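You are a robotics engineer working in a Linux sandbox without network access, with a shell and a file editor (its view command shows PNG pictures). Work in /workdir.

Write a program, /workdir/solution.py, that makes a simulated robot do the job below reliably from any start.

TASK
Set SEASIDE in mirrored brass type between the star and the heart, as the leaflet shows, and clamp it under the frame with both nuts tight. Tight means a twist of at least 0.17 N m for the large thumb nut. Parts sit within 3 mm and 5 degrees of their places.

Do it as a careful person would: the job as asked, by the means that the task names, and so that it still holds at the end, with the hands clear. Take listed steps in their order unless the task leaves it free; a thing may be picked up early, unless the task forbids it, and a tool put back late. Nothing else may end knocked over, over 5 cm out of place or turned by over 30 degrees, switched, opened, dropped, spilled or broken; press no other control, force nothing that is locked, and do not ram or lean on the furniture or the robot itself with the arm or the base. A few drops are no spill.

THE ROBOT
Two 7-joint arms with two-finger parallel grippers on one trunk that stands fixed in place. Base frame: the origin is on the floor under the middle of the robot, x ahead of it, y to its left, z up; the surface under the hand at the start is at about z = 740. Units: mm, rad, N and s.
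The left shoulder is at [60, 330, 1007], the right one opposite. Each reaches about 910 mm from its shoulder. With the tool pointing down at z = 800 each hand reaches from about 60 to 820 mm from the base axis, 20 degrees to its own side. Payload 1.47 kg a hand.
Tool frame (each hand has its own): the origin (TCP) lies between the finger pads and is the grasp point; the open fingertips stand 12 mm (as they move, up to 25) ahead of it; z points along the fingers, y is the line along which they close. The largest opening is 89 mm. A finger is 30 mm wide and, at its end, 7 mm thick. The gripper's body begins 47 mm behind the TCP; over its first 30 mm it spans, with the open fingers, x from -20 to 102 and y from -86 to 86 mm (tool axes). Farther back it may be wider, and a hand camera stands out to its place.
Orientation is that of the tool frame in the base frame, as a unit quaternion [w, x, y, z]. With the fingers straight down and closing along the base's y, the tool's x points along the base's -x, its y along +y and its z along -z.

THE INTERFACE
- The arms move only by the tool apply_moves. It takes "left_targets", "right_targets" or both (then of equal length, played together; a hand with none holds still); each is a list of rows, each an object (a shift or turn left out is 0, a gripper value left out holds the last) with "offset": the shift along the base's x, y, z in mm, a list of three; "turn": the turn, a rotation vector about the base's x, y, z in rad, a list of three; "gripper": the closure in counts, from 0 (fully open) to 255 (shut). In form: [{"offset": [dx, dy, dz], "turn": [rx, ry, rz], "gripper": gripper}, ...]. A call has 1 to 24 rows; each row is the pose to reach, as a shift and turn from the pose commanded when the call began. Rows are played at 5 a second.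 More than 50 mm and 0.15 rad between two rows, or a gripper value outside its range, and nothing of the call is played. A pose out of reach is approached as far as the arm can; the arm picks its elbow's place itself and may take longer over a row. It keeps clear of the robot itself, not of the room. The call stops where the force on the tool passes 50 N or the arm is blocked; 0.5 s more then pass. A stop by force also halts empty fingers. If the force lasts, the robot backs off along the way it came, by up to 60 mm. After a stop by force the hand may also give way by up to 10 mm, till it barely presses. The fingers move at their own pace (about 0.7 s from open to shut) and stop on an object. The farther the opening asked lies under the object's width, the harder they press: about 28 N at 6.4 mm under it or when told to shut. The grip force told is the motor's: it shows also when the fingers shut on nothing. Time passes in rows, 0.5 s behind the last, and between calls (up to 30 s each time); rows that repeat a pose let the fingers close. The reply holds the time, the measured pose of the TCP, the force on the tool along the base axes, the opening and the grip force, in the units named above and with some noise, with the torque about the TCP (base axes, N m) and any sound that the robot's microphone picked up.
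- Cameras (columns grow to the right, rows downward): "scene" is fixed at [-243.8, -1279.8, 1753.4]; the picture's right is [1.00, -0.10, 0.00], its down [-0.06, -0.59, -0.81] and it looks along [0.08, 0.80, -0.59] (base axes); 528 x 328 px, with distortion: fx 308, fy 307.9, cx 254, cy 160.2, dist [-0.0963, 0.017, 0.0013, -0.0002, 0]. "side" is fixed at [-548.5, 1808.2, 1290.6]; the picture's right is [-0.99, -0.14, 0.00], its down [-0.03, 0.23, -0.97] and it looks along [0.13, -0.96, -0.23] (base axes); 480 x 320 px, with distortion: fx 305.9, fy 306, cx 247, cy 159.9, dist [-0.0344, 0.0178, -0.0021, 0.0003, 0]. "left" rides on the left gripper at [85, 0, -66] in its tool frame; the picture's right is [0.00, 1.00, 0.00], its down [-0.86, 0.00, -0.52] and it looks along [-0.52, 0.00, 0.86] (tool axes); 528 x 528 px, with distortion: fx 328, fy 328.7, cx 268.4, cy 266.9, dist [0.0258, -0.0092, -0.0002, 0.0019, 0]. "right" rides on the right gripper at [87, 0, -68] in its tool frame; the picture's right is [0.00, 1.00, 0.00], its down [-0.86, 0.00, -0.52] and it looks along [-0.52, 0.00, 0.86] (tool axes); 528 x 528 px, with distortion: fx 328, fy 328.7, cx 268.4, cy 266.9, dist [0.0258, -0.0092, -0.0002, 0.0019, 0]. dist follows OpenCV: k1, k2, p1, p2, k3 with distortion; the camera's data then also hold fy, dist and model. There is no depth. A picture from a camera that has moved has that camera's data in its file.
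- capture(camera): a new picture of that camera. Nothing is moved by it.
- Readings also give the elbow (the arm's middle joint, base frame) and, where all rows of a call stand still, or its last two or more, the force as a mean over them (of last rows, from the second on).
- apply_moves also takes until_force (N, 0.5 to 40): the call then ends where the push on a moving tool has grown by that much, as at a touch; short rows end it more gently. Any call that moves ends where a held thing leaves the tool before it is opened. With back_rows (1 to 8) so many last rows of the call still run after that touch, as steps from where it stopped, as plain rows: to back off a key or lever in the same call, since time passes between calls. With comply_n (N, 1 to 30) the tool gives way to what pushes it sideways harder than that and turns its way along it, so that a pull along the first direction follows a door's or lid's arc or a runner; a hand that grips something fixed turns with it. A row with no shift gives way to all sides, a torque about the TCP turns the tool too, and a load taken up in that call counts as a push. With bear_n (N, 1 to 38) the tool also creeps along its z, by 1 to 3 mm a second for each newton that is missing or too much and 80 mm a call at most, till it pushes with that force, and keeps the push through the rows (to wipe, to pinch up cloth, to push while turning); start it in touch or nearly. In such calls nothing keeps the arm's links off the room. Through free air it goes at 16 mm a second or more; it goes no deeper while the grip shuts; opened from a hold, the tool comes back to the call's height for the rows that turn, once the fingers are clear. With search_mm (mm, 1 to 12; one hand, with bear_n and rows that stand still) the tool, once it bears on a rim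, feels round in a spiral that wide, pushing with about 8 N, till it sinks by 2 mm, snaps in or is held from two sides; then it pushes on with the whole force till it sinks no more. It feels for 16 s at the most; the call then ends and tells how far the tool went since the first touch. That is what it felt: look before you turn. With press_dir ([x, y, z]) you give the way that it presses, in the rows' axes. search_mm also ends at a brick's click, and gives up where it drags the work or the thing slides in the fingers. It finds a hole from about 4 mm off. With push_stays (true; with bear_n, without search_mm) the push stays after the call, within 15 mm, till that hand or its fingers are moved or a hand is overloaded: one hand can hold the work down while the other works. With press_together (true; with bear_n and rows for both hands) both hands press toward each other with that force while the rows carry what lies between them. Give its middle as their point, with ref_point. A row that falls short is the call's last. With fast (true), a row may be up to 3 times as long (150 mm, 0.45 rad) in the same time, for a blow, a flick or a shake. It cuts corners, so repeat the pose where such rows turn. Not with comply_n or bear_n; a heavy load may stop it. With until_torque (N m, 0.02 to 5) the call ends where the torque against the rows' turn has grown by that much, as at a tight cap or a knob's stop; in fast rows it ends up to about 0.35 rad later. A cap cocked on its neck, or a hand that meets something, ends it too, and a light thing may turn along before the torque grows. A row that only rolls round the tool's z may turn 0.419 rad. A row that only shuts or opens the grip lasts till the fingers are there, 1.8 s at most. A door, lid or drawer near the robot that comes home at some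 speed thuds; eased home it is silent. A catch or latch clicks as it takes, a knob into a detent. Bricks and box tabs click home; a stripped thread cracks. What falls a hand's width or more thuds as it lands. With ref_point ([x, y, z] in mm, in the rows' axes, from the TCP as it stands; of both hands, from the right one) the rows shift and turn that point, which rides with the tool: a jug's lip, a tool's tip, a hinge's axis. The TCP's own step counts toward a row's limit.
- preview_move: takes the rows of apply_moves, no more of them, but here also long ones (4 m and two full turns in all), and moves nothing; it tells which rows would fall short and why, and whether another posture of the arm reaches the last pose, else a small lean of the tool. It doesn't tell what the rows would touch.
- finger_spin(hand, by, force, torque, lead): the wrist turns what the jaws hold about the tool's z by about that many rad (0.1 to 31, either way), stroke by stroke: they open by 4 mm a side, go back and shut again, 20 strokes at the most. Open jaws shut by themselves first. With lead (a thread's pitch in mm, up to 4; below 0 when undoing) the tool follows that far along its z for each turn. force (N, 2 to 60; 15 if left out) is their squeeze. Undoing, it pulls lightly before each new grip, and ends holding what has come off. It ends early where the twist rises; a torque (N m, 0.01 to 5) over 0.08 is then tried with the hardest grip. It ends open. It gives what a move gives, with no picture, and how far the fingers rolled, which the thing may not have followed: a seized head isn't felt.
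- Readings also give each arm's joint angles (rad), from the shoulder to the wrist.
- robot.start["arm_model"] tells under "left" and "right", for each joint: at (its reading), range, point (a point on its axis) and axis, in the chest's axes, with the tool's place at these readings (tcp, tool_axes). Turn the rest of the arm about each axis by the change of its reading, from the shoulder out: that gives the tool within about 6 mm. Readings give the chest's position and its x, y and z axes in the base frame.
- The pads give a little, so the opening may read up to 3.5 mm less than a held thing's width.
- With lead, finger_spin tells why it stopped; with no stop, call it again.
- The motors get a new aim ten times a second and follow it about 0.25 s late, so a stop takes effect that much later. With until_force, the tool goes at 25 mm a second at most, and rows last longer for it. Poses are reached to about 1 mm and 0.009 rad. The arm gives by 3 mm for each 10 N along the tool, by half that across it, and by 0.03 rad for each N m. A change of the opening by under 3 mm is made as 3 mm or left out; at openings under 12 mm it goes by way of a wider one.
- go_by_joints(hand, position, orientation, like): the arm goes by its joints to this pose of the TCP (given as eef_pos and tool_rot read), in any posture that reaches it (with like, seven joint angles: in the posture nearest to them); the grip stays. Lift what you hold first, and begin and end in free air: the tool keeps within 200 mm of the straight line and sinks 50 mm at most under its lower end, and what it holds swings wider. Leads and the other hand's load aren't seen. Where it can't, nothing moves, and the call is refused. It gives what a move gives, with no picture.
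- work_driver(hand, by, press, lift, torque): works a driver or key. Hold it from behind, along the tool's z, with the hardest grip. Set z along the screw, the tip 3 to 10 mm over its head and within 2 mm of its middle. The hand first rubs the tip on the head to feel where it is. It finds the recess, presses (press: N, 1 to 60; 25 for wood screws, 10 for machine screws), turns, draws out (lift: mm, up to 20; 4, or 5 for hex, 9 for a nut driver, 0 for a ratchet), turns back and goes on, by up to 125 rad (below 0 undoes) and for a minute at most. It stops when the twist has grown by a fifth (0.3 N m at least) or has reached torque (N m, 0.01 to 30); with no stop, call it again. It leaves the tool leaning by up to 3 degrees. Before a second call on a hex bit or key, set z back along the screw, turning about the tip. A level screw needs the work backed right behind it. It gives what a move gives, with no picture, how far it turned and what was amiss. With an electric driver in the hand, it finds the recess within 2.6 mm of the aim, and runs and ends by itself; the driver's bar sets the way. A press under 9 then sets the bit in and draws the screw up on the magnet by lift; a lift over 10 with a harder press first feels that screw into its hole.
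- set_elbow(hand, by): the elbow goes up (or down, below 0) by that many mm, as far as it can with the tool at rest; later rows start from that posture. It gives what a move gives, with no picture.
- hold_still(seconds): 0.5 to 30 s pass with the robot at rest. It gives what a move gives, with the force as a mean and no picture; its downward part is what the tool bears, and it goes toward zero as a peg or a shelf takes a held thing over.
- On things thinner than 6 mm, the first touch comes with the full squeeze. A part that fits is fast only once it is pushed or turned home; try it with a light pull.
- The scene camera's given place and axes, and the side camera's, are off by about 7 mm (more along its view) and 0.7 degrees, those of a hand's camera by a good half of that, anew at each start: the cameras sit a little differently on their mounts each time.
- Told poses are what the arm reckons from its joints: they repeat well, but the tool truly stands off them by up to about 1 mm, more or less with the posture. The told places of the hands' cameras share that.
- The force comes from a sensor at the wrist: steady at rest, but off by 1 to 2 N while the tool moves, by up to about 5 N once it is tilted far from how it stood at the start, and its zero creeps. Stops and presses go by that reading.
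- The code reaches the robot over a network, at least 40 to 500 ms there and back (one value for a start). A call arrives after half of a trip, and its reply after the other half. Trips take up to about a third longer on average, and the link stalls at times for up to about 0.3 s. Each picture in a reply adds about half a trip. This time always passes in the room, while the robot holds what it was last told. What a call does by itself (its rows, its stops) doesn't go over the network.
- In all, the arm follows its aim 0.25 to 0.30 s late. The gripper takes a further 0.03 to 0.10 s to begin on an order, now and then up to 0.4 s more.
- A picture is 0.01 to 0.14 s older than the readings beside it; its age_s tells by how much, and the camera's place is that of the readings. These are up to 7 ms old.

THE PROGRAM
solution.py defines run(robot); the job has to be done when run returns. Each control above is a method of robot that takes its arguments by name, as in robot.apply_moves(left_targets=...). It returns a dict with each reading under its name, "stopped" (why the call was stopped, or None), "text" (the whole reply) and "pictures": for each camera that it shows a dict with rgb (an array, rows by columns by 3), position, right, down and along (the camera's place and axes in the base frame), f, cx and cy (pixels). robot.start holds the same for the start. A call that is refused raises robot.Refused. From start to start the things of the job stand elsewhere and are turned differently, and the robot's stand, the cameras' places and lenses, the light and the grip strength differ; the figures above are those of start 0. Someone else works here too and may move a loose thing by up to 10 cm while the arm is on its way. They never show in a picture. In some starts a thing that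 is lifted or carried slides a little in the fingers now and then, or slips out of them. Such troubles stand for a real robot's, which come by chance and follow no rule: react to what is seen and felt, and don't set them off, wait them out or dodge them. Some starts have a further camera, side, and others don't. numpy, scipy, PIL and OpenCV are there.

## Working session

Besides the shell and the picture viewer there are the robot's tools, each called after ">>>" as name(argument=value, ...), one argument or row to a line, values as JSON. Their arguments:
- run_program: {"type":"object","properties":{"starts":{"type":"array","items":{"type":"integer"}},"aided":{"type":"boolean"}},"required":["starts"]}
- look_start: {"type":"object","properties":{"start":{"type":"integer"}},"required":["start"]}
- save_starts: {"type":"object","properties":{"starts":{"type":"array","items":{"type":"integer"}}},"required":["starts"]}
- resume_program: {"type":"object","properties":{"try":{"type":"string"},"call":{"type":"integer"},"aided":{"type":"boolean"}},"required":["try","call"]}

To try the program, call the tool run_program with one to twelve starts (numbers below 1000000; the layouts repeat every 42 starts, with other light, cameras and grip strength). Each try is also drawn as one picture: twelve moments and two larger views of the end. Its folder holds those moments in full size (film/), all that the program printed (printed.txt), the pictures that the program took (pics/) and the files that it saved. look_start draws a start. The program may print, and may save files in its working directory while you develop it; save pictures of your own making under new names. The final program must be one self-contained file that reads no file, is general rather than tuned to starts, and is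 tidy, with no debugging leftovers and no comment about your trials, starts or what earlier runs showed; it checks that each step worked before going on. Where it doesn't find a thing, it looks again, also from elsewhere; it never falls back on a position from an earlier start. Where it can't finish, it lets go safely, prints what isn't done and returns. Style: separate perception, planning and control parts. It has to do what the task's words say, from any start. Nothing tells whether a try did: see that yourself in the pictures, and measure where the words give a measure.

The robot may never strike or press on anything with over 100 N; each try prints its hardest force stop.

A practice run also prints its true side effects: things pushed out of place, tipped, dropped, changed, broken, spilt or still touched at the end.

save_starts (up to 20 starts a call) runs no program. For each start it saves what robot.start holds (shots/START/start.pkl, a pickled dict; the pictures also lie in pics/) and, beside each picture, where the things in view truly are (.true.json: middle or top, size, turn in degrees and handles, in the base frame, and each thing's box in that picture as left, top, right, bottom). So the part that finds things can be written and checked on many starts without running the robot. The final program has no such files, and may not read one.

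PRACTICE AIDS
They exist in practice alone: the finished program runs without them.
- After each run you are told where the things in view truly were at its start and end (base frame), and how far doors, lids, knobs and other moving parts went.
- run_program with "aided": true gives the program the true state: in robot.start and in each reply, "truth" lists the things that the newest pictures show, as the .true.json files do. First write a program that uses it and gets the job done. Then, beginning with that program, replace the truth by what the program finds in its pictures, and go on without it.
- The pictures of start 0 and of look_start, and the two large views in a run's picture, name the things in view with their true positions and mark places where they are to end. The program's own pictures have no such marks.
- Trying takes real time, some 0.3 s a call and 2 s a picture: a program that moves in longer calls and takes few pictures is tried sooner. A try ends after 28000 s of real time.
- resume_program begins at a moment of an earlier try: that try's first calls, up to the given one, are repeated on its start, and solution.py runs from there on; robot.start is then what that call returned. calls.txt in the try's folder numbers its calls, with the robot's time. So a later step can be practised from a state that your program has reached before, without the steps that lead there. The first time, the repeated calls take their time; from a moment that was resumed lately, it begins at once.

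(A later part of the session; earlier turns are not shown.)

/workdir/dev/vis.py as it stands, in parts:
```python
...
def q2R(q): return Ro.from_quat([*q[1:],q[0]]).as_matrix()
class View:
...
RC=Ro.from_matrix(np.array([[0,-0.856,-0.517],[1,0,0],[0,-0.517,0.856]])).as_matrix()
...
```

View /tmp/m.png

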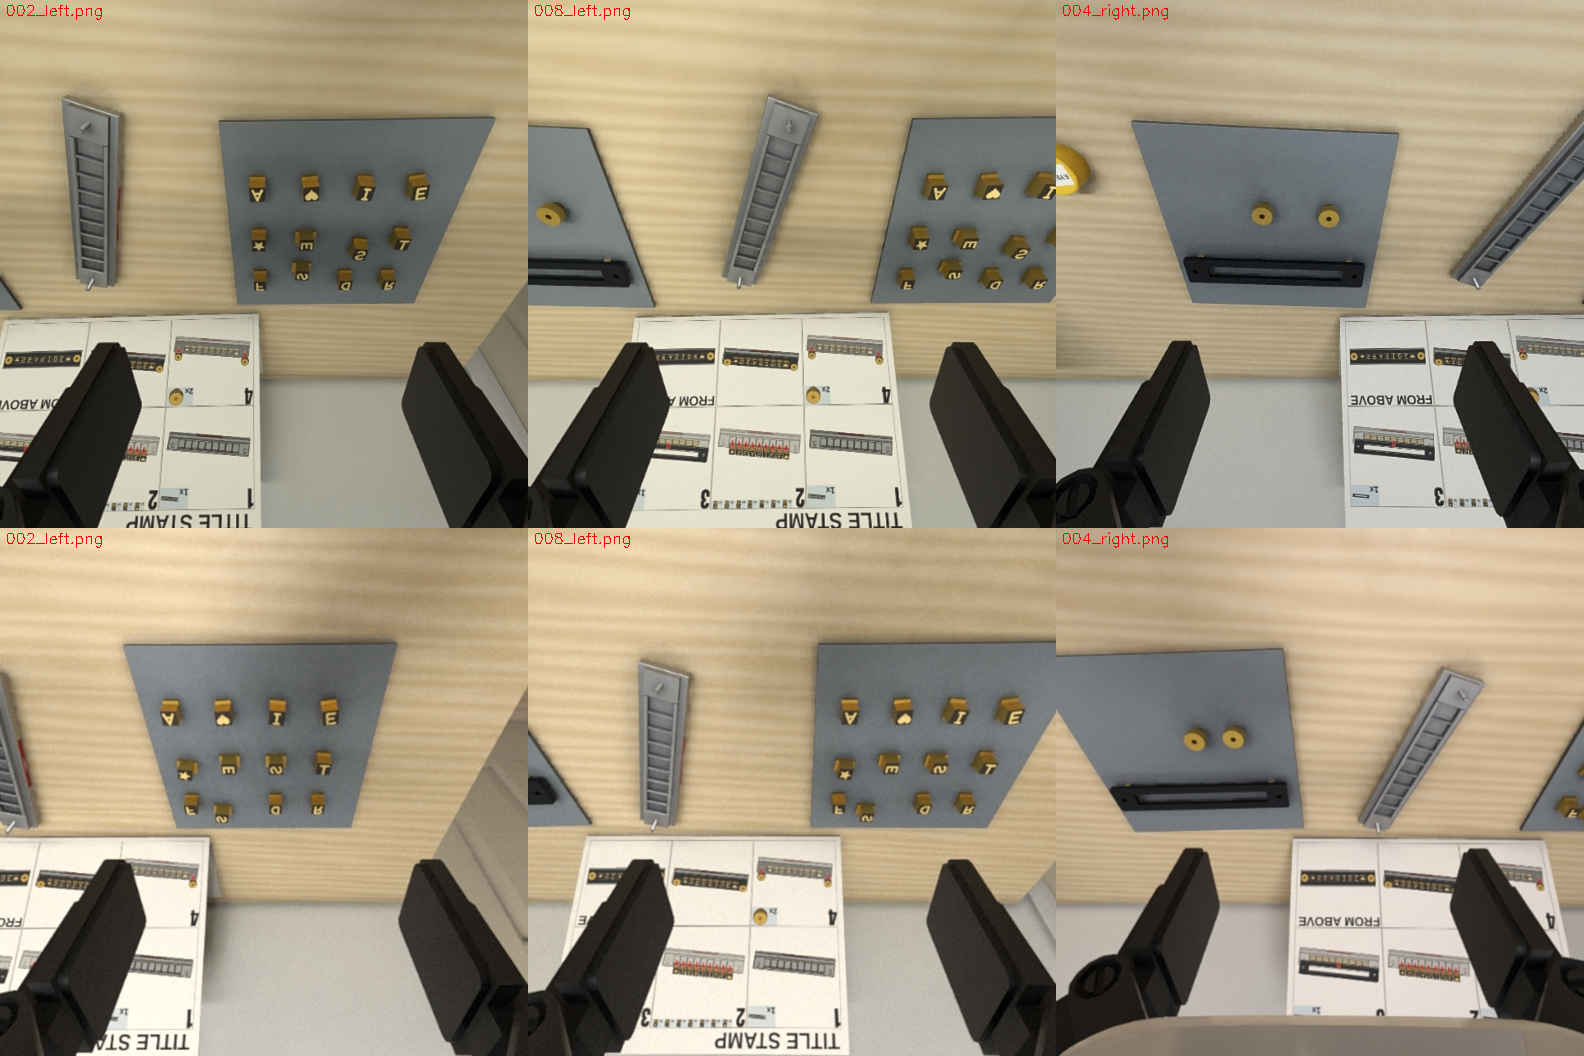

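```bash
cd /workdir/dev && cat > t9.py <<'EOF'
from vis import *
for s in (101,102,103,109,111,114):
    L=pickle.load(open(f'/workdir/runs/008_start{s}/log.pkl','rb'))
    if s==101:
        p=L[0]['pictures']['left']; print({k:v for k,v in p.items() if k!='rgb'}); print(L[0]['state']); print(L[-1]['things'][:3])
    for h in ('left','right'):
        M=[]
        for r in L[:-1]:
            if h in r['pictures']:
                v=View(r['pictures'][h]); st=r['state']; R=q2R(st[h+'_tool_rot'])
                M.append(np.r_[R.T@(v.p0-st[h+'_eef_pos']),np.degrees(Ro.from_matrix(RC.T@R.T@v.R0).as_rotvec())])
        M=np.array(M); print(s,h,len(M),M.mean(0),M.std(0),v.fx,v.cx,v.cy)
EOF
python3 t9.py
```

```text
{'position': array([ 401.5,  230.4, 1099. ]), 'right': array([0., 1., 0.]), 'down': array([ 0.74, -0.  ,  0.67]), 'along': array([ 0.67,  0.  , -0.74]), 'f': 328.0, 'cx': 268.4, 'cy': 266.9, 'fy': 328.7, 'dist': array([ 0.03, -0.01, -0.  ,  0.  ,  0.  ]), 'model': 'radial', 'age_s': 0.035}
{'stopped': None, 'text': 'time: 2.1\nleft_eef_pos: [500.0, 230.1, 1049.7]\nleft_tool_rot: [0.098, 0.002, 0.995, 0.002]\nleft_force: [0.0, 0.0, -0.2]\nleft_torque: [0.0, -0.01, 0.0]\nleft_gripper_width: 88.8\nleft_finger_force: 0.0\nleft_joint angles: [0.257, -0.244, -0.009, 2.114, -0.059, 1.084, -2.876]\nleft_elbow: [40.9, 335.9, 1303.9]\nright_eef_pos: [449.9, -108.5, 1041.8]\nright_tool_rot: [0.0, 0.0, 1.0, 0.0]\nright_force: [-0.1, -0.2, 0.0]\nright_torque: [0.03, -0.02, 0.0]\nright_gripper_width: 88.8\nright_finger_force: 0.1\nright_joint angles: [0.525, -0.105, -0.007, 1.941, 0.0, 1.304, -2.623]\nright_elbow: [79.0, -319.9, 1304.2]\nchest position: [0.2, -0.2, 1007.0]\nchest axes: [[1.0, 0.0, 0.0], [0.0, 1.0, 0.0], [0.0, 0.0, 1.0]]', 'time': 2.1, 'left_eef_pos': [500.0,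 230.1, 1049.7], 'left_tool_rot': [0.098, 0.002, 0.995, 0.002], 'left_force': [0.0, 0.0, -0.2], 'left_torque': [0.0, -0.01, 0.0], 'left_gripper_width': 88.8, 'left_finger_force': 0.0, 'left_joint angles': [0.257, -0.244, -0.009, 2.114, -0.059, 1.084, -2.876], 'left_elbow': [40.9, 335.9, 1303.9], 'right_eef_pos': [449.9, -108.5, 1041.8], 'right_tool_rot': [0.0, 0.0, 1.0, 0.0], 'right_force': [-0.1, -0.2, 0.0], 'right_torque': [0.03, -0.02, 0.0], 'right_gripper_width': 88.8, 'right_finger_force': 0.1, 'right_joint angles': [0.525, -0.105, -0.007, 1.941, 0.0, 1.304, -2.623], 'right_elbow': [79.0, -319.9, 1304.2], 'chest position': [0.2, -0.2, 1007.0], 'chest axes': [[1.0, 0.0, 0.0], [0.0, 1.0, 0.0], [0.0, 0.0, 1.0]]}
[{'name': 'type holder', 'centre': [623.0, 19.0, 760.0], 'size': [252.0, 52.0, 40.0], 'yaw': 161.0, 'tilt': 0, 'foot_top_z': [740.0, 780.0]}, {'name': 'star type', 'centre': [662.0, 218.0, 760.0], 'size': [18.0, 26.0, 25.0], 'yaw': -90.0, 'tilt': 0, 'foot_top_z': [747.0, 772.0]}, {'name': 'letter s type', 'centre': [715.0, 276.0, 760.0], 'size': [18.0, 26.0, 25.0], 'yaw': -4.0, 'tilt': 0, 'foot_top_z': [747.0, 772.0]}]
101 left 9 [ 86.78   0.04 -67.91  -0.01   0.05  -0.09] [0.5  0.44 0.22 0.06 0.05 0.06] 328.0 268.4 266.9
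101 right 7 [ 86.61  -0.2  -67.16   0.02   0.12  -0.09] [0.31 0.37 0.23 0.04 0.06 0.07] 328.0 268.4 266.9
102 left 9 [ 86.63   0.03 -67.72  -0.02   0.05  -0.06] [0.45 0.27 0.21 0.03 0.06 0.04] 328.0 268.4 266.9
102 right 11 [ 86.66   0.09 -67.07  -0.03  -0.02  -0.02] [0.35 0.31 0.43 0.03 0.13 0.1 ] 328.0 268.4 266.9
103 left 9 [ 86.4    0.04 -67.66  -0.07  -0.02   0.01] [0.24 0.42 0.33 0.12 0.09 0.09] 328.0 268.4 266.9
103 right 9 [ 86.64  -0.03 -67.41  -0.03   0.03   0.  ] [0.22 0.38 0.23 0.05 0.08 0.12] 328.0 268.4 266.9
109 left 9 [ 86.6    0.19 -67.65  -0.04  -0.05  -0.01] [0.45 0.51 0.54 0.06 0.12 0.13] 328.0 268.4 266.9
109 right 9 [ 85.24  -0.01 -65.16  -0.03  -0.    -0.01] [0.29 0.26 0.3  0.1  0.08 0.05] 328.0 268.4 266.9
111 left 9 [ 86.44   0.2  -67.46  -0.03   0.02   0.05] [0.63 0.52 0.31 0.1  0.11 0.07] 328.0 268.4 266.9
111 right 11 [ 86.61  -0.04 -67.11  -0.05   0.02   0.03] [0.34 0.3  0.15 0.08 0.08 0.08] 328.0 268.4 266.9
114 left 9 [ 86.46  -0.04 -67.78  -0.03   0.07  -0.03] [0.42 0.52 0.07 0.08 0.17 0.11] 328.0 268.4 266.9
114 right 11 [ 86.56  -0.3  -67.39  -0.02   0.05  -0.05] [0.47 0.8  0.36 0.06 0.11 0.12] 328.0 268.4 266.9
```

```bash
mkdir -p /workdir/dev/src && cd /workdir/dev && cat > src/a_geometry.py <<'EOF'
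"""Sets SEASIDE in mirrored brass type and clamps it under the frame.

The holder is slid to where both hands reach it.  The left hand sets the nine types from
one end of the row to the other, then the right hand lays the frame over them and screws
down the two thumb nuts.  Units are mm, rad and N; poses are 4 x 4 matrices.
"""
from dataclasses import dataclass
from functools import lru_cache

import cv2
import numpy as np
from numpy import pi, radians
from numpy.linalg import inv, norm
from scipy.optimize import least_squares
from scipy.spatial.transform import Rotation


# ======================================================================================
# Geometry
# ======================================================================================

def shift(x=0.0, y=0.0, z=0.0):
    pose = np.eye(4)
    pose[:3, 3] = x, y, z
    return pose


def turn(x=0.0, y=0.0, z=0.0):
    pose = np.eye(4)
    pose[:3, :3] = cv2.Rodrigues(np.array([x, y, z], float))[0]
    return pose


def nudge(six):
    """A pose from three shifts and a rotation vector."""
    return shift(*six[:3]) @ turn(*six[3:6])


def level(x, y, z, yaw=0.0):
    return shift(x, y, z) @ turn(z=yaw)


def placed(pose, points):
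    return np.asarray(points, float) @ pose[:3, :3].T + pose[:3, 3]


def yaw_of(pose):
    return np.arctan2(pose[1, 0], pose[0, 0])


def wrap(angle, period=2 * pi):
    return (angle + period / 2) % period - period / 2


def turn_between(first, second):
    """Rotation vector, in base axes, that takes the first pose to the second."""
    return Rotation.from_matrix(second[:3, :3] @ first[:3, :3].T).as_rotvec()


def apart(first, second):
    """Horizontal distance between two poses."""
    return norm(first[:2, 3] - second[:2, 3])


def sheet(width, height, step):
    """Points of a raster in the xy plane, centred on the origin, x along its columns."""
    def axis(length):
        half = round(length / 2 / step)
        return np.arange(-half, half + 1) * step
    x, y = np.meshgrid(axis(width), axis(height))
    return np.stack([x, y, np.zeros_like(x)], -1)


def distance_to_lines(lines, points):
    points = points[..., :2]
    nearest = np.full(points.shape[:-1], np.inf)
    for line in lines:
        line = np.array(line, float)
        for a, b in zip(line[:-1], line[1:]):
            share = np.clip((points - a) @ (b - a) / ((b - a) @ (b - a)), 0, 1)
            nearest = np.minimum(nearest, norm(points - a - share[..., None] * (b - a), axis=-1))
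    return nearest


DOWN = turn(y=pi)
EOF
cat > src/b_parts.py <<'EOF'


# ======================================================================================
# The parts.  Each has its origin in the middle of its underside.
# ======================================================================================

TABLE_Z = 740.0
BOARD_Z = 747.3

ROW = ('heart', 'E', 'D', 'I', 'S', 'A', 'E', 'S', 'star')   # left to right, seen from FRONT
HALF_TURN_GLYPHS = ('S', 'I')
TYPE_HEIGHT = 24.7
TYPE_FACE_Z = 22.95
TYPE_FOOT_Z = 7.0
TYPE_BODY = 18.0
TYPE_FOOT = 26.0

STROKE = 1.23
LETTERS = {
    'S': [[(-4.2, 4.2), (-2, 6), (2, 6), (4.2, 4.2), (4.2, 2), (-4.2, -2), (-4.2, -4.2),
           (-2, -6), (2, -6), (4.2, -4.2)]],
    'E': [[(-4.1, 6), (4.1, 6), (4.1, -6), (-4.1, -6)], [(4.1, 0), (-2.5, 0)]],
    'F': [[(-4.1, 6), (4.1, 6), (4.1, -6)], [(4.1, 0), (-2.5, 0)]],
    'I': [[(-2.56, 6), (2.56, 6)], [(0, 6), (0, -6)], [(-2.56, -6), (2.56, -6)]],
    'T': [[(-5, 6), (5, 6)], [(0, 6), (0, -6)]],
    'A': [[(-5, -6), (0, 6), (5, -6)], [(-3, -2.24), (3, -2.24)]],
    'D': [[(4.4, 6), (4.4, -6), (-0.8, -6), (-4.4, -3), (-4.4, 3), (-0.8, 6), (4.4, 6)]],
    'R': [[(4.2, -6), (4.2, 6), (-1.9, 6), (-4.2, 4.1), (-4.2, 1.9), (-1.9, 0), (4.2, 0)],
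          [(-0.4, 0), (-4.2, -6)]],
}
GLYPHS = (*LETTERS, 'star', 'heart')
STAR_MIDDLE = -0.64


def ornament_outline(glyph):
    if glyph == 'star':
        t = np.arange(10) * pi / 5
        radius = np.tile([7.92, 3.64], 5)
        return np.c_[radius * np.sin(t), radius * np.cos(t) + STAR_MIDDLE]
    t = np.linspace(0, 2 * pi, 40, endpoint=False)
    rise = 13 * np.cos(t) - 5 * np.cos(2 * t) - 2 * np.cos(3 * t) - np.cos(4 * t)
    return np.c_[7.15 * np.sin(t) ** 3, 0.438 * rise + 0.92]


@dataclass
class Type:
    glyph: str
    pose: np.ndarray
    score: float
EOF
cat > src/c_camera.py <<'EOF'


# ======================================================================================
# Perception: cameras
# ======================================================================================

class Camera:
    """A hand camera: where it is said to sit on the tool, and how far off that is."""

    def __init__(self):
        self.error = np.eye(4)
        self.told_mounts = []

    def note_mount(self, tool, told):
        self.told_mounts.append(inv(tool) @ told)

    @property
    def told_mount(self):
        mounts = np.array(self.told_mounts)
        mount = shift(*mounts[:, :3, 3].mean(0))
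        mount[:3, :3] = Rotation.from_matrix(mounts[:, :3, :3]).mean().as_matrix()
        return mount


class View:
    """One picture, with the means to go between its pixels and the base frame."""

    def __init__(self, picture, camera):
        self.camera = camera
        self.rgb = picture['rgb'].astype(np.float32)
        self.grey = self.rgb.mean(-1)
        self.told = shift(*picture['position'])
        axes = np.column_stack([picture['right'], picture['down'], picture['along']])
        self.told[:3, :3] = Rotation.from_matrix(axes).as_matrix()
        self.focal = np.array([picture['f'], picture.get('fy', picture['f'])])
        self.centre = np.array([picture['cx'], picture['cy']])
        self.distortion = np.array(picture.get('dist', np.zeros(5)), float)

    @property
    def pose(self):
        return self.told @ self.camera.error

    @property
    def tool(self):
        return self.told @ inv(self.camera.told_mount)

    def pixels(self, points, pose=None):
        seen = placed(inv(self.pose if pose is None else pose), points)
        depth = np.maximum(seen[..., 2], 1e-3)
        x, y = (np.clip(seen[..., i] / depth, -1.5, 1.5) for i in (0, 1))
        r = x * x + y * y
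        k1, k2, p1, p2, k3 = self.distortion
        gain = 1 + r * (k1 + r * (k2 + r * k3))
        bent = np.stack([x * gain + 2 * p1 * x * y + p2 * (r + 2 * x * x),
                         y * gain + 2 * p2 * x * y + p1 * (r + 2 * y * y)], -1)
        return bent * self.focal + self.centre

    def sample(self, image, points, outside=None):
        at = self.pixels(points).astype(np.float32)
        border = cv2.BORDER_REPLICATE if outside is None else cv2.BORDER_CONSTANT
        return cv2.remap(image, at[..., 0], at[..., 1], cv2.INTER_LINEAR, borderMode=border,
                         borderValue=outside or 0)

    def pixel_size(self, point):
        return norm(self.pose[:3, 3] - point) / self.focal[0]
EOF
cat > src/d_glyphs.py <<'EOF'


# ======================================================================================
# Perception: types
# ======================================================================================

@lru_cache(None)
def glyph_raster(glyph, blur):
    """The raised strokes of a glyph on a raster of 0.1 mm, blurred by that many mm."""
    points = sheet(26, 26, 0.1)
    if glyph in LETTERS:
        image = np.clip((STROKE - distance_to_lines(LETTERS[glyph], points)) / 0.1 + 0.5, 0, 1)
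    else:
        image = np.zeros(points.shape[:2], np.uint8)
        corners = np.round((ornament_outline(glyph) + 13) * 160).astype(np.int32)
        cv2.fillPoly(image, [corners], 1, shift=4)
    return cv2.GaussianBlur(image.astype(np.float32), (0, 0), blur * 10)


def glyph_image(glyph, points, blur):
    at = ((points[..., :2] + 13) * 10).astype(np.float32)
    return cv2.remap(glyph_raster(glyph, round(blur, 1)), at[..., 0], at[..., 1], cv2.INTER_LINEAR)


@lru_cache(None)
def glyph_bank():
    """Every glyph at every turn, as unit templates on a disc, on a raster of 1 mm."""
    points = sheet(18, 18, 1.0)
    disc = norm(points, axis=-1) < 9.3
    labels = [(glyph, yaw) for glyph in GLYPHS for yaw in radians(np.arange(0, 360, 12))]
    bank = np.array([glyph_image(glyph, placed(turn(z=-yaw), points), 0.8)[disc]
                     for glyph, yaw in labels])
    bank -= bank.mean(1, keepdims=True)
    return labels, bank / norm(bank, axis=1, keepdims=True), disc


def fit_glyph(view, glyph, pose):
    """Slides and turns a type in the plane of its glyph till that matches the picture."""
    step = 0.4
    points = sheet(16.8, 16.8, step)
    blur = np.clip(0.2 + 0.6 * view.pixel_size(pose[:3, 3]), 0.3, 1.2)
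    model = glyph_image(glyph, points, blur)
    along_y, along_x = np.gradient(model, step)
    x, y = points[..., 0], points[..., 1]
    used = (glyph_image(glyph, points, 0.9) > 0.06) | (np.hypot(x, y) < 7.2)
    terms = np.stack([model, along_x, along_y, x * along_y - y * along_x,
                      np.ones_like(x), x * model, y * model], -1)[used]
    solver = np.linalg.pinv(terms)
    for _ in range(12):
        seen = view.sample(view.rgb[..., 1], placed(pose, points + (0, 0, TYPE_HEIGHT)))[used]
        weights = solver @ seen
        if weights[0] < 3:
            return Type(glyph, pose, 0.0)
        dx, dy, dyaw = np.clip(-weights[1:4] / weights[0], (-1, -1, -0.15), (1, 1, 0.15))
        pose = pose @ level(dx, dy, 0, dyaw)
        if np.hypot(dx, dy) + 6 * abs(dyaw) < 0.01:
            break
    return Type(glyph, pose, np.corrcoef(seen, model[used])[0, 1])


def face_evenness(view, found):
    """How evenly dark the square face is that would lie round this glyph."""
    points = sheet(16.4, 16.4, 0.4)
    rim = (np.abs(points).max(-1) > 5.5) & (glyph_image(found.glyph, points, 0.9) < 0.02)
    colours = view.sample(view.rgb, placed(found.pose, points + (0, 0, TYPE_FACE_Z)))[rim]
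    return -np.mean(np.abs(colours - np.median(colours, 0)))


def find_types(view, middle, span, floor_z):
    """The types that stand at this height within a square of that span round the middle."""
    labels, bank, disc = glyph_bank()
    points = placed(shift(middle[0], middle[1], floor_z + TYPE_HEIGHT), sheet(span + 24, span + 24, 1.0))
    green = view.sample(view.rgb[..., 1], points)
    windows = np.lib.stride_tricks.sliding_window_view(green, disc.shape)
    points = points[9:-9, 9:-9]
    strokes = cv2.morphologyEx(green, cv2.MORPH_TOPHAT, np.ones((13, 13), np.uint8))
    darkest = cv2.erode(green, np.ones((13, 13), np.uint8))
    promising = cv2.blur(strokes, (11, 11)) > 0.15 * darkest + 4
    rows, columns = np.nonzero(promising[9:-9, 9:-9] & view.shows(points))
    scores, best = np.zeros((2, *points.shape[:2]), np.float32)
    for part in np.array_split(np.arange(len(rows)), len(rows) // 8000 + 1):
        patches = windows[rows[part], columns[part]][:, disc]
        patches -= patches.mean(1, keepdims=True)
        match = patches @ bank.T / (norm(patches, axis=1, keepdims=True) + 1e-3)
        scores[rows[part], columns[part]] = match.max(1, initial=0)
        best[rows[part], columns[part]] = match.argmax(1)
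    peaks = (scores > 0.62) & (scores == cv2.dilate(scores, np.ones((19, 19), np.uint8)))
    types = []
    for row, column in zip(*np.nonzero(peaks)):
        x, y, _ = points[row, column]
        match = (bank @ windows[row, column][disc]).reshape(len(GLYPHS), -1)
        guesses = [labels[k] for k in np.argsort(-match.ravel())[:6]]
        found = max((fit_glyph(view, glyph, level(x, y, floor_z, yaw)) for glyph, yaw in guesses),
                    key=lambda t: t.score)
        if found.glyph == 'star':
            middle = shift(y=STAR_MIDDLE)
            found = max((Type('star', found.pose @ middle @ turn(z=k * 2 * pi / 5) @ inv(middle), found.score)
                         for k in range(5)), key=lambda t: face_evenness(view, t))
        if found.score > 0.8:
            types.append(found)
    return types
EOF
cat > lib.py <<'EOF'
import glob,pickle,time,sys
for f in sorted(glob.glob('/workdir/dev/src/*.py')): exec(compile(open(f).read(),f,'exec'))
np.set_printoptions(precision=2,suppress=True,linewidth=200)
def toolpose(st,h):
    T=shift(*st[h+'_eef_pos']); q=st[h+'_tool_rot']; T[:3,:3]=Rotation.from_quat([*q[1:],q[0]]).as_matrix(); return T
def load8(s):
    L=pickle.load(open(f'/workdir/runs/008_start{s}/log.pkl','rb')); C={'left':Camera(),'right':Camera()}; V={'left':[],'right':[]}
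    for r in L[:-1]:
        for h,p in r['pictures'].items():
            v=View(p,C[h]); v.tag=r['tag']; C[h].note_mount(toolpose(r['state'],h),v.told); V[h].append(v)
    return V,C,L[-1]['things']
def gname(n): return n.split()[1].upper() if n.startswith('letter') else n.split()[0]
EOF
cat > t10.py <<'EOF'
from lib import *
def shows(self,points):
    uv=self.pixels(points); return (uv.min(-1)>6)&(uv[...,0]<522)&(uv[...,1]<315)
View.shows=shows
for s in (101,102,103,109,111,114):
    V,C,T=load8(s); ty=[t for t in T if t['name'].endswith(' type')]
    for h in V:
      for v in V[h]:
        if v.tag not in('over','cal'): continue
        t0=time.time(); F=find_types(v,(660,280),440,BOARD_Z); out=''
        for f in F:
            t=min(ty,key=lambda t:norm(f.pose[:2,3]-t['centre'][:2])); d=norm(f.pose[:2,3]-t['centre'][:2])
            e=np.degrees(wrap(yaw_of(f.pose)-radians(t['yaw']),pi if f.glyph in 'SI' else 2*pi))
            if d>20 or gname(t['name'])!=f.glyph or abs(e)>4: out+=f' BAD {f.glyph}/{gname(t["name"])} d{d:.0f} e{e:.0f} s{f.score:.2f}'
        vis=sum(v.shows(np.array([*t['centre'][:2],772.])) for t in ty)
        print(s,h[0],v.tag,len(F),'of',vis,'min %.2f'%min([f.score for f in F]+[1]),'%.1fs'%(time.time()-t0),out)
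EOF
python3 t10.py
```

```text
101 l over 12 of 12 min 0.89 0.9s 
101 l over 10 of 10 min 0.91 0.4s 
101 l cal 11 of 11 min 0.96 0.4s 
101 l cal 9 of 9 min 0.96 0.4s 
101 l cal 12 of 12 min 0.96 0.3s 
101 l cal 9 of 9 min 0.89 0.2s 
101 l cal 12 of 12 min 0.96 0.3s 
101 l cal 12 of 12 min 0.90 0.4s 
101 l cal 12 of 12 min 0.95 0.3s 
101 r over 0 of 0 min 1.00 0.0s 
101 r cal 12 of 12 min 0.91 0.4s 
101 r cal 7 of 7 min 0.96 0.2s 
101 r cal 6 of 6 min 0.97 0.2s 
101 r cal 9 of 9 min 0.91 0.2s 
102 l over 13 of 12 min 0.81 0.4s  BAD I/A d18 e89 s0.81
102 l over 12 of 12 min 0.89 0.4s 
102 l cal 11 of 11 min 0.97 0.4s 
102 l cal 8 of 8 min 0.91 0.3s 
102 l cal 12 of 12 min 0.97 0.3s 
102 l cal 10 of 10 min 0.83 0.2s 
102 l cal 12 of 12 min 0.97 0.3s 
102 l cal 12 of 12 min 0.81 0.3s 
102 l cal 12 of 12 min 0.92 0.2s 
102 r over 0 of 0 min 1.00 0.0s 
102 r cal 12 of 12 min 0.90 0.2s 
102 r cal 8 of 8 min 0.86 0.3s 
102 r cal 5 of 5 min 0.96 0.2s 
102 r cal 6 of 7 min 0.94 0.2s 
102 r cal 6 of 6 min 0.95 0.2s 
102 r cal 6 of 6 min 0.96 0.2s 
102 r cal 9 of 9 min 0.90 0.2s 
102 r cal 8 of 7 min 0.97 0.2s 
103 l over 13 of 12 min 0.86 0.4s  BAD I/S d25 e-86 s0.86
103 l over 12 of 11 min 0.80 0.3s  BAD I/I d22 e-87 s0.80
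103 l cal 11 of 11 min 0.96 0.4s 
103 l cal 10 of 10 min 0.98 0.3s 
103 l cal 12 of 12 min 0.97 0.4s 
103 l cal 9 of 9 min 0.98 0.2s 
103 l cal 12 of 12 min 0.94 0.3s 
103 l cal 12 of 12 min 0.88 0.5s 
103 l cal 12 of 12 min 0.90 0.3s 
103 r over 0 of 0 min 1.00 0.0s 
103 r cal 12 of 12 min 0.84 0.3s  BAD S/S d2 e-6 s0.90
103 r cal 5 of 5 min 0.98 0.2s 
103 r cal 7 of 7 min 0.98 0.2s 
103 r cal 6 of 6 min 0.98 0.2s 
103 r cal 10 of 10 min 0.84 0.3s 
103 r cal 8 of 7 min 0.82 0.3s  BAD I/S d25 e88 s0.82
109 l over 13 of 12 min 0.81 0.4s  BAD I/heart d23 e89 s0.81
109 l over 15 of 12 min 0.80 0.4s  BAD I/star d23 e88 s0.82 BAD I/E d23 e88 s0.80 BAD I/I d24 e-89 s0.82
109 l cal 11 of 11 min 0.97 0.4s 
109 l cal 9 of 9 min 0.96 0.3s 
109 l cal 12 of 12 min 0.98 0.4s 
109 l cal 10 of 10 min 0.84 0.3s 
109 l cal 13 of 12 min 0.81 0.4s  BAD I/star d22 e90 s0.81
109 l cal 12 of 12 min 0.88 0.4s 
109 l cal 12 of 12 min 0.94 0.4s 
109 r over 1 of 1 min 0.93 0.1s 
109 r cal 12 of 12 min 0.86 0.3s 
109 r cal 5 of 5 min 0.94 0.2s 
109 r cal 7 of 7 min 0.94 0.2s 
109 r cal 6 of 6 min 0.93 0.2s 
109 r cal 9 of 9 min 0.90 0.3s 
109 r cal 8 of 7 min 0.96 0.3s 
111 l over 12 of 12 min 0.94 0.5s 
111 l over 12 of 12 min 0.95 0.5s 
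111 l cal 11 of 11 min 0.95 0.4s 
111 l cal 9 of 6 min 0.81 0.4s  BAD star/star d4 e73 s0.81
111 l cal 12 of 12 min 0.97 0.3s 
111 l cal 9 of 9 min 0.97 0.2s 
111 l cal 12 of 12 min 0.98 0.4s 
111 l cal 12 of 12 min 0.91 0.4s 
111 l cal 12 of 12 min 0.95 0.3s 
111 r over 0 of 0 min 1.00 0.1s 
111 r cal 12 of 12 min 0.85 0.3s 
111 r cal 8 of 8 min 0.97 0.3s 
111 r cal 5 of 5 min 0.98 0.2s 
111 r cal 7 of 7 min 0.98 0.2s 
111 r cal 6 of 6 min 0.98 0.2s 
111 r cal 7 of 6 min 0.81 0.3s  BAD I/S d21 e89 s0.81
111 r cal 9 of 9 min 0.90 0.3s 
111 r cal 7 of 7 min 0.97 0.2s 
114 l over 14 of 12 min 0.80 0.4s  BAD I/star d23 e-87 s0.80 BAD I/S d19 e-90 s0.80
114 l over 13 of 12 min 0.83 0.4s  BAD I/E d19 e-89 s0.83
114 l cal 11 of 11 min 0.97 0.5s 
114 l cal 7 of 9 min 0.98 0.3s 
114 l cal 12 of 12 min 0.97 0.3s 
114 l cal 9 of 10 min 0.97 0.3s 
114 l cal 12 of 12 min 0.98 0.4s 
114 l cal 12 of 12 min 0.88 0.5s 
114 l cal 12 of 12 min 0.95 0.3s 
114 r over 0 of 0 min 1.00 0.0s 
114 r cal 12 of 12 min 0.88 0.3s 
114 r cal 8 of 8 min 0.93 0.3s 
114 r cal 5 of 5 min 0.86 0.2s 
114 r cal 6 of 8 min 0.83 0.3s  BAD F/F d10 e-4 s0.83
114 r cal 6 of 6 min 0.96 0.2s 
114 r cal 9 of 8 min 0.96 0.3s 
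114 r cal 10 of 9 min 0.93 0.3s 
114 r cal 8 of 7 min 0.96 0.3s 
```

```bash
cd /workdir/dev && cat >> lib.py <<'EOF'
def mont(ims,cols,out='/tmp/m.png'):
    h=max(i.shape[0] for i in ims); w=max(i.shape[1] for i in ims); rows=(len(ims)+cols-1)//cols
    M=np.zeros((rows*h,cols*w,3),np.uint8)
    for k,i in enumerate(ims):
        if i.ndim==2: i=np.dstack([i]*3)
        M[k//cols*h:k//cols*h+i.shape[0],k%cols*w:k%cols*w+i.shape[1]]=np.clip(i,0,255)
    cv2.imwrite(out,M[...,::-1])
def label(im,t,y=12):
    im=np.ascontiguousarray(np.clip(im,0,255).astype(np.uint8)); cv2.putText(im,t,(2,y),0,0.4,(255,0,0),1); return im
EOF
cat > t10.py <<'EOF'
from lib import *
def shows(self,points):
    uv=self.pixels(points); return (uv.min(-1)>6)&(uv[...,0]<522)&(uv[...,1]<315)
View.shows=shows
ims=[]
for s in (101,102,103,109,111,114):
    V,C,T=load8(s); ty=[t for t in T if t['name'].endswith(' type')]
    for h in V:
      for v in V[h]:
        if v.tag not in('over','cal'): continue
        for f in find_types(v,(660,280),440,BOARD_Z):
            if f.score<0.87: ims.append(label(v.sample(v.rgb,placed(f.pose,sheet(40,40,0.3)[::-1]+(0,0,TYPE_HEIGHT))),f'{s} {f.glyph} {f.score:.2f}'))
mont(ims,10)
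EOF
python3 t10.py
```

```text
(no output)
```

View /tmp/m.png

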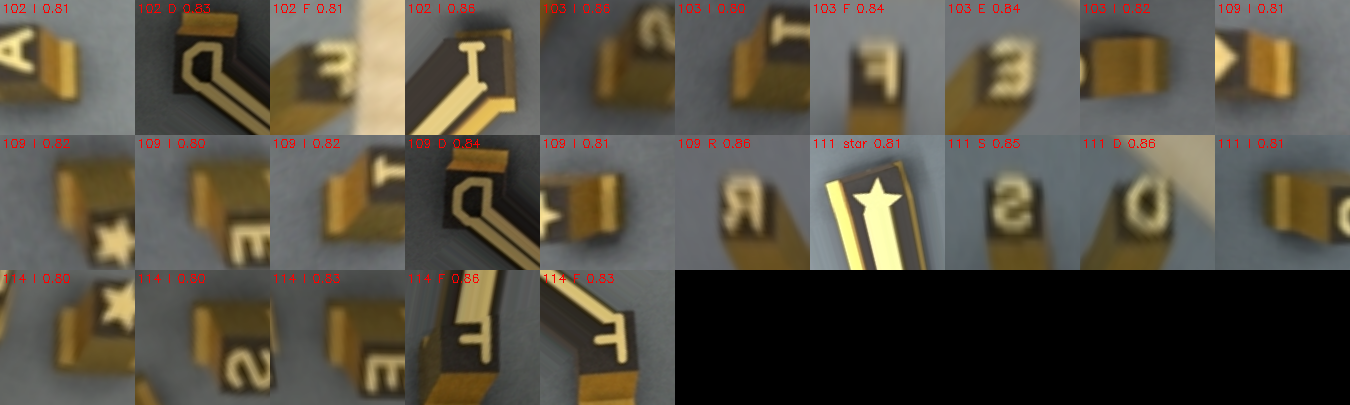

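```bash
cd /workdir/dev && python3 - <<'EOF'
import re
s=open('src/c_camera.py').read()
s=s.replace("def __init__(self, picture, camera):\n        self.camera = camera","def __init__(self, picture, camera, opening):\n        self.camera = camera\n        self.opening = opening")
s+='''
    @cached_property
    def clear(self):
        """One where the picture shows the room, zero at its border and on the fingers."""
        mask = np.zeros(self.grey.shape, np.float32)
        mask[3:-3, 3:-3] = 1
        inner, tip = self.opening / 2 - 0.7, fingertip(self.opening) + 1.2
        for side in (-1, 1):
            corners = [(x, side * y, z) for x in (-17.5, 17.5)
                       for y, z in ((inner, tip), (inner + 10, tip), (inner, -58), (inner + 32, -58))]
            at = self.pixels(corners, self.camera.told_mount @ self.camera.error)
            cv2.fillConvexPoly(mask, cv2.convexHull(at.astype(np.int32)), 0)
        mask[490:] = 0
        return mask

    def shows(self, points):
        at = np.clip(np.round(self.pixels(points)).astype(int), 0, np.array(self.grey.shape[::-1]) - 1)
        return self.clear[at[..., 1], at[..., 0]] > 0


@dataclass
class Edges:
    """Points on a part's edges, with the way each edge runs and the side that is lighter."""
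    points: np.ndarray
    along: np.ndarray
    lighter: np.ndarray

    @classmethod
    def of(cls, segments, step):
        """From straight edges, each given as (start, end, way to the lighter side)."""
        rows = []
        for start, end, lighter in np.array(segments, float):
            length = norm(end - start)
            rows += [(point, (end - start) / length, lighter)
                     for point in np.linspace(start, end, max(2, int(length / step) + 1))]
        return cls(*np.array(rows).swapaxes(0, 1))

    def only(self, chosen):
        return Edges(self.points[chosen], self.along[chosen], self.lighter[chosen])

    def seek(self, view, image, camera_pose, reach):
        """Searches the image across each edge.  Gives pixels, normals and step heights."""
        at = view.pixels(self.points, camera_pose)
        along = view.pixels(self.points + 0.2 * self.along, camera_pose) - at
        along /= norm(along, axis=1, keepdims=True) + 1e-9
        normal = along[:, ::-1] * (-1, 1)
        lighter = view.pixels(self.points + 0.2 * self.lighter, camera_pose) - at
        normal *= np.where((normal * lighter).sum(1) < 0, -1, 1)[:, None]
        steps = np.arange(-reach - 1.5, reach + 1.51, 0.25)
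        profile = 0
        for side in (-1, 0, 1):
            line = (at + side * along)[:, None] + steps[:, None] * normal[:, None]
            line = line.astype(np.float32)
            profile = profile + cv2.remap(image, line[..., 0], line[..., 1], cv2.INTER_CUBIC) / 3
        rise = profile[:, 6:] - profile[:, :-6]
        best = rise[:, 3:-3].argmax(1) + 3
        before, peak, after = (rise[np.arange(len(best)), best + k] for k in (-2, 0, 2))
        fine = 0.5 * np.clip(0.5 * (before - after) / np.minimum(before - 2 * peak + after, -1e-6), -1, 1)
        return at + (steps[best + 3] + fine)[:, None] * normal, normal, peak
'''
open('src/c_camera.py','w').write(s)
s=open('src/a_geometry.py').read().replace("import lru_cache","import cached_property, lru_cache"); open('src/a_geometry.py','w').write(s)
s=open('src/b_parts.py').read()
s+='''

OPEN = 89.0


def fingertip(opening):
    """How far the fingertips stand ahead of the TCP at this opening."""
    return np.sqrt(55 ** 2 - (opening / 2 - 8.985) ** 2) - 30.54
'''
open('src/b_parts.py','w').write(s)
s=open('src/d_glyphs.py').read()
a=s.index('def face_evenness'); b=s.index('def find_types')
s=s[:a]+'''def face_colours(view, found):
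    """The colours where the dark square face round this glyph has to lie."""
    points = sheet(16.4, 16.4, 0.4)
    rim = (np.abs(points).max(-1) > 5.5) & (glyph_image(found.glyph, points, 0.9) < 0.02)
    return view.sample(view.rgb, placed(found.pose, points + (0, 0, TYPE_FACE_Z)))[rim]


def is_type(view, found):
    corners = placed(found.pose, sheet(17, 17, 8.5) + (0, 0, TYPE_HEIGHT))
    red, _, blue = np.median(face_colours(view, found), 0)
    return found.score > 0.85 and red < 2 * blue + 8 and view.shows(corners).all()


def square_star(view, star):
    """Of the five turns that fit a star, the one in which its square face fits too."""
    def unevenness(found):
        colours = face_colours(view, found)
        return np.mean(np.abs(colours - np.median(colours, 0)))
    middle = shift(y=STAR_MIDDLE)
    return min((Type('star', star.pose @ middle @ turn(z=k * 2 * pi / 5) @ inv(middle), star.score)
                for k in range(5)), key=unevenness)


'''+s[b:]
a=s.index("        if found.glyph == 'star':")
s=s[:a]+'''        if found.glyph == 'star':
            found = square_star(view, found)
        if is_type(view, found):
            types.append(found)
    return types
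'''
open('src/d_glyphs.py','w').write(s)
s=open('lib.py').read().replace("View(p,C[h])","View(p,C[h],r['state'][h+'_gripper_width'])"); open('lib.py','w').write(s)
EOF
cat > t11.py <<'EOF'
from lib import *
D=[]
for s in (101,102,103,109,111,114):
    V,C,T=load8(s); ty=[t for t in T if t['name'].endswith(' type')]
    for h in V:
        obs=[]; vs=[v for v in V[h] if v.tag in('cal','over')]
        for i,v in enumerate(vs):
            for f in find_types(v,(660,280),440,BOARD_Z):
                k=min(range(len(ty)),key=lambda k:norm(f.pose[:2,3]-ty[k]['centre'][:2])); t=ty[k]
                e=np.degrees(wrap(yaw_of(f.pose)-radians(t['yaw']),pi if f.glyph in 'SI' else 2*pi))
                if gname(t['name'])!=f.glyph or abs(e)>4: print('BAD',s,h,f.glyph,t['name'],e,f.score); continue
                if f.score>0.9: obs.append((i,k,*v.pixels(placed(f.pose,[0,0,TYPE_HEIGHT]))))
        obs=np.array(obs); I=obs[:,0].astype(int); K=obs[:,1].astype(int)
        X0=np.array([[*t['centre'][:2],772.] for t in ty]); n=X0.size
        def res(x):
            E=nudge(x[:6]*[1,1,1,.01745,.01745,.01745]); X=x[6:6+n].reshape(-1,3); d=x[6+n:].reshape(-1,6); o=np.zeros((len(obs),2))
            for i,v in enumerate(vs): o[I==i]=v.pixels(X[K[I==i]],v.told@nudge(d[i]*[.25,.25,.25,.001,.001,.001])@E)-obs[I==i,2:]
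            return np.r_[o.ravel()/0.15,d.ravel(),(X-X0).ravel()*0.001]
        r=least_squares(res,np.r_[np.zeros(6),X0.ravel(),np.zeros(6*len(vs))],loss='soft_l1',f_scale=2)
        sd=np.sqrt(np.diag(inv(r.jac.T@r.jac)))[:6]; X=r.x[6:6+n].reshape(-1,3)
        print(s,h[0],len(obs),'rms %.2f'%(r.fun[:2*len(obs)].std()*0.15),'pose %.2f'%r.x[6+n:].std(),r.x[:6],'sd',sd,'X',np.median(X-X0,0))
        g=np.median([v.grey for v in V[h] if v.opening>88],0).astype(np.float32)
        D.append(dict(s=s,h=h,m=r.x[:6],cov=inv(r.jac.T@r.jac)[:6,:6],g=g,mount=C[h].told_mount))
pickle.dump(D,open('cal3.pkl','wb'))
EOF
python3 t11.py
```

```text
BAD 101 left I letter f type 86.19000467680188 0.856866012325842
101 l 96 rms 0.04 pose 0.51 [-0.94 -1.59  5.11  0.05  0.1   0.22] sd [0.24 0.51 0.73 0.03 0.06 0.08] X [-0.49  0.09  0.34]
101 r 35 rms 0.03 pose 0.35 [-2.64 -2.67 -2.02  0.1   0.07  0.03] sd [0.61 0.81 2.34 0.08 0.18 0.22] X [-0.64  0.31  0.03]
102 l 98 rms 0.04 pose 0.28 [-0.36 -1.93  1.73  0.08 -0.39 -0.01] sd [0.27 0.48 0.7  0.03 0.08 0.1 ] X [-0.83  0.29  0.28]
102 r 66 rms 0.03 pose 0.37 [ 2.02 -1.27  7.88 -0.33  0.01  0.18] sd [0.35 0.53 1.49 0.05 0.12 0.16] X [-1.73  0.72 -1.21]
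BAD 103 left I letter s type -86.08310350252293 0.8601976022922004
BAD 103 left I letter f type -1.3801295655809829 0.8561376417378366
103 l 98 rms 0.05 pose 0.31 [ 0.02  3.18 -0.14 -0.05 -0.43  0.05] sd [0.26 0.49 0.7  0.04 0.07 0.09] X [ 0.87 -0.32  0.55]
BAD 103 right S letter s type -6.025101107285782 0.8991931068860161
103 r 41 rms 0.03 pose 0.18 [-0.28  0.16  3.1   0.01  0.06 -0.47] sd [0.54 0.68 1.84 0.08 0.18 0.25] X [0.47 0.   0.21]
109 l 99 rms 0.05 pose 0.41 [-0.46  0.54  1.99 -0.17 -0.23  0.01] sd [0.26 0.51 0.75 0.03 0.07 0.09] X [-0.33 -1.32 -0.34]
109 r 50 rms 0.04 pose 0.31 [ -2.68   4.37 -13.87   0.55  -0.39  -0.09] sd [0.47 0.7  1.92 0.07 0.15 0.2 ] X [-0.09 -0.39  1.76]
111 l 102 rms 0.05 pose 0.47 [ 1.75  1.81 -0.68 -0.    0.47  0.65] sd [0.27 0.51 0.75 0.03 0.08 0.1 ] X [ 0.14  1.54 -0.09]
111 r 64 rms 0.04 pose 0.37 [ 1.96 -1.31 -2.69  0.22 -0.32  0.13] sd [0.36 0.52 1.57 0.05 0.12 0.16] X [-0.2   1.25  0.05]
114 l 102 rms 0.04 pose 0.23 [-1.67 -0.29  2.93 -0.17  0.1   0.04] sd [0.26 0.48 0.69 0.03 0.07 0.1 ] X [-0.81  1.41  0.06]
114 r 67 rms 0.03 pose 0.24 [-1.97  1.83  4.84 -0.38 -0.09  0.31] sd [0.39 0.56 1.57 0.06 0.13 0.17] X [ 0.85 -0.19 -0.18]
```

```bash
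cd /workdir/dev && cat > t12.py <<'EOF'
from lib import *
D=pickle.load(open('cal3.pkl','rb'))
ims=[cv2.resize(255*(np.clip(d['g'][300:528,0:230],0,160)/160)**0.6,None,fx=3,fy=3,interpolation=cv2.INTER_CUBIC) for d in (D[0],D[7])]
mont(ims,2)
EOF
python3 t12.py
```

```text
(no output)
```

View /tmp/m.png

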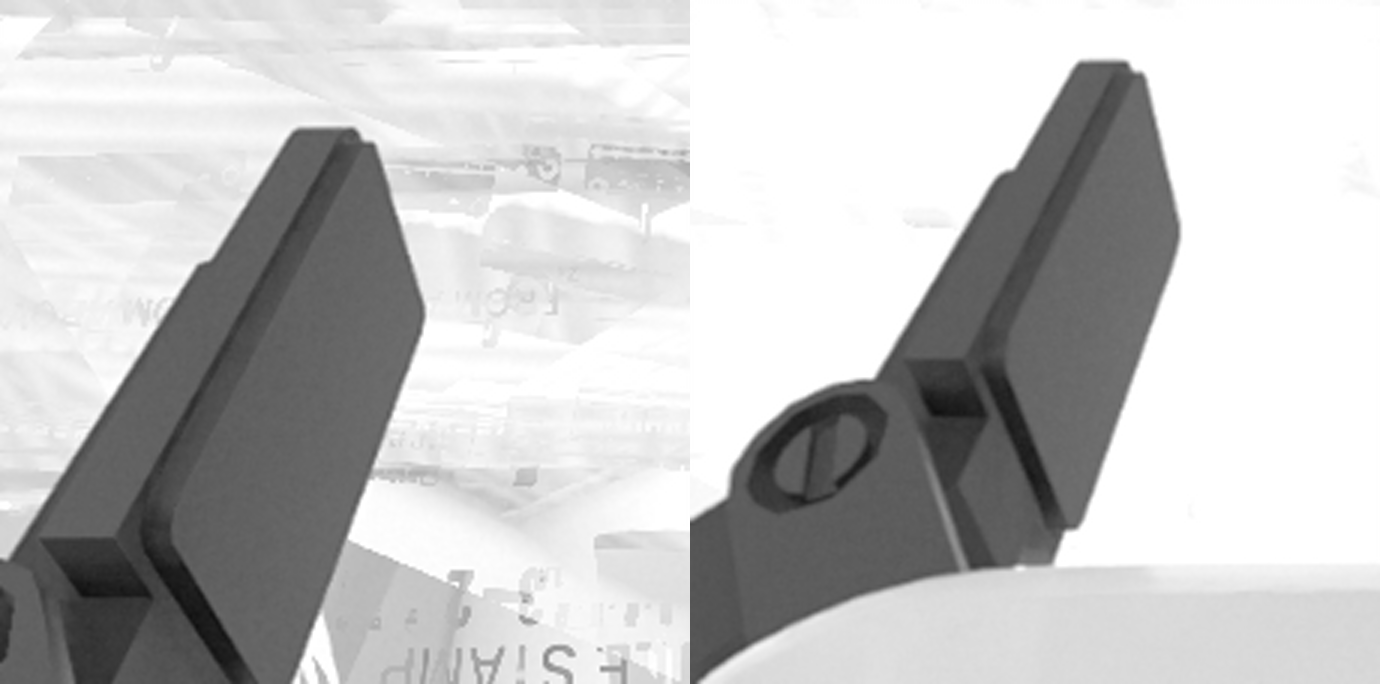

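```bash
cd /workdir/dev && cat > t13.py <<'EOF'
from lib import *
D=pickle.load(open('cal3.pkl','rb'))
V,C,T=load8(101); v=V['left'][0]; U=np.array([1,1,1,.01745,.01745,.01745])
def model(p):
    a,zp,xp,b,zt,c,c2,b2=p; S=[]
    for s in(-1,1):
        m=np.array([1,s,1])
        S+=[m*np.array(e) for e in [((11,a,zp),(-11,a,zp),(0,0,1)),((-xp,a,7),(-xp,a,-18),(-1,0,0)),((16,b,7),(16,b2,-1),(0,1,0)),((16,47.7,zt),(16,50.5,zt),(0,0,1)),((12,c,-4),(12,c2,-18),(0,1,0))]]
    return S
p0=np.array([44.45,11,15,52,11.5,55,55,52.]); N=[22,22,8,4,14]*2
def pts(p): return np.vstack([np.linspace(e[0],e[1],n) for e,n in zip(model(p),N)])
ID=np.repeat(np.arange(10),N)
def edges(p):
    M=model(p); al=np.repeat([(e[1]-e[0])/norm(e[1]-e[0]) for e in M],N,0); return Edges(pts(p),al,np.repeat([e[2] for e in M],N,0))
x=np.r_[p0,np.concatenate([d['m'] for d in D])]
for reach in (7,3,2):
    p=x[:8]; ms=x[8:].reshape(-1,6)
    obs=[edges(p).seek(v,d['g'],d['mount']@nudge(m*U),reach) for d,m in zip(D,ms)]
    def res(x,split=False):
        P=pts(x[:8]); ms=x[8:].reshape(-1,6); o=[];q=[]
        for d,m,(e,n,b) in zip(D,ms,obs):
            o.append(((v.pixels(P,d['mount']@nudge(m*U))-e)*n).sum(1)); q.append(np.linalg.cholesky(inv(d['cov'])).T@(m-d['m']))
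        if split: return np.array(o),np.array(q)
        return np.r_[np.concatenate(o)/0.5,np.concatenate(q)]
    x=least_squares(res,x,loss='soft_l1',f_scale=1).x
print(x[:8]); o,q=res(x,True); ms=x[8:].reshape(-1,6)
for k in range(10): print(k,o[:,ID==k].mean(1).round(2),o[:,ID==k].std(1).mean().round(2))
P=pts(x[:8])
for d,m,(e,n,b),qq in zip(D,ms,obs,q):
    f=least_squares(lambda m:((v.pixels(P,d['mount']@nudge(m*U))-e)*n).sum(1),m,loss='soft_l1',f_scale=0.3).x
    print(d['s'],d['h'][0],'joint-BA',m-d['m'],'chi %.1f'%(qq@qq),'finger-joint',f-m)
pickle.dump(x,open('cal4.pkl','wb'))
EOF
python3 t13.py
```

```text
[43.42  8.95 12.12 51.33  9.61 55.22 55.32 51.34]
0 [ 0.05 -0.06  0.04 -0.02  0.1  -0.03  0.07  0.05  0.02 -0.07  0.02  0.02] 0.16
1 [-0.04 -0.17  0.12 -0.03  0.22  0.13  0.13  0.03  0.01  0.01  0.03 -0.1 ] 0.09
2 [ 0.06  0.3   0.29 -0.41  0.08  0.05  0.08  0.52 -0.14  0.02  0.23 -0.09] 0.05
3 [-0.09  0.36 -0.01  0.06 -0.33  0.06 -0.06 -0.04 -0.18  0.15  0.    0.07] 0.03
4 [ 0.01 -0.59  0.06  0.11  0.35  0.02  0.19 -0.13  0.2  -0.09 -0.02 -0.09] 0.07
5 [-0.05  0.01 -0.05 -0.02  0.02  0.01 -0.01  0.05  0.05  0.07  0.03  0.01] 0.15
6 [-0.12 -0.09 -0.17 -0.06  0.05  0.24 -0.02  0.06 -0.22 -0.02 -0.07  0.02] 0.12
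7 [-0.28 -0.05 -0.01 -0.01 -0.05 -0.05 -0.11  0.04  0.    0.41 -0.3  -0.44] 0.05
8 [ 0.25 -0.01  0.14  0.17 -0.09  0.13 -0.08 -0.28 -0.07 -0.06 -0.08 -0.12] 0.04
9 [-0.13 -0.02 -0.2  -0.09  0.04  0.25 -0.06  0.09 -0.19 -0.14  0.06  0.26] 0.07
101 l joint-BA [-0.17  0.15  0.36  0.01  0.03 -0.  ] chi 3.8 finger-joint [-0.38  0.03 -0.    0.01  0.16 -0.06]
101 r joint-BA [ 0.12  0.33 -1.    0.03 -0.04 -0.03] chi 1.3 finger-joint [ 0.56  0.66 -0.32  0.38 -0.23  0.07]
102 l joint-BA [-0.15 -0.04  0.2   0.01  0.02  0.01] chi 1.1 finger-joint [-0.46  0.34 -0.15  0.2   0.19 -0.06]
102 r joint-BA [-0.15  0.73 -2.   -0.    0.05 -0.04] chi 2.3 finger-joint [-0.26 -0.11  0.04 -0.07  0.11 -0.04]
103 l joint-BA [-0.01 -0.06 -0.21 -0.01  0.    0.01] chi 0.7 finger-joint [-0.39 -0.21  0.08 -0.12  0.17 -0.04]
103 r joint-BA [-0.45 -0.35  0.42 -0.02  0.12 -0.17] chi 1.9 finger-joint [ 0.22 -0.09  0.03 -0.05 -0.1   0.02]
109 l joint-BA [-0.16  0.12  0.05  0.01 -0.    0.08] chi 4.6 finger-joint [-0.37 -0.03  0.02 -0.02  0.16 -0.04]
109 r joint-BA [ 0.25 -0.68  1.62  0.01 -0.08  0.1 ] chi 1.4 finger-joint [ 0.18  0.33 -0.13  0.18 -0.07  0.02]
111 l joint-BA [-0.41 -0.12 -0.3  -0.01  0.09 -0.11] chi 3.8 finger-joint [-0.38 -0.02 -0.   -0.01  0.16 -0.06]
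111 r joint-BA [-0.49  0.58 -0.47  0.05  0.13 -0.2 ] chi 4.4 finger-joint [ 0.13  0.53 -0.23  0.3  -0.06  0.01]
114 l joint-BA [-0.27 -0.24  0.07 -0.01  0.03 -0.03] chi 2.9 finger-joint [-0.03  0.05 -0.03  0.03  0.01 -0.01]
114 r joint-BA [ 0.54 -0.19  0.39 -0.03 -0.12  0.09] chi 3.5 finger-joint [ 0.26 -0.33  0.14 -0.2  -0.11  0.04]
```

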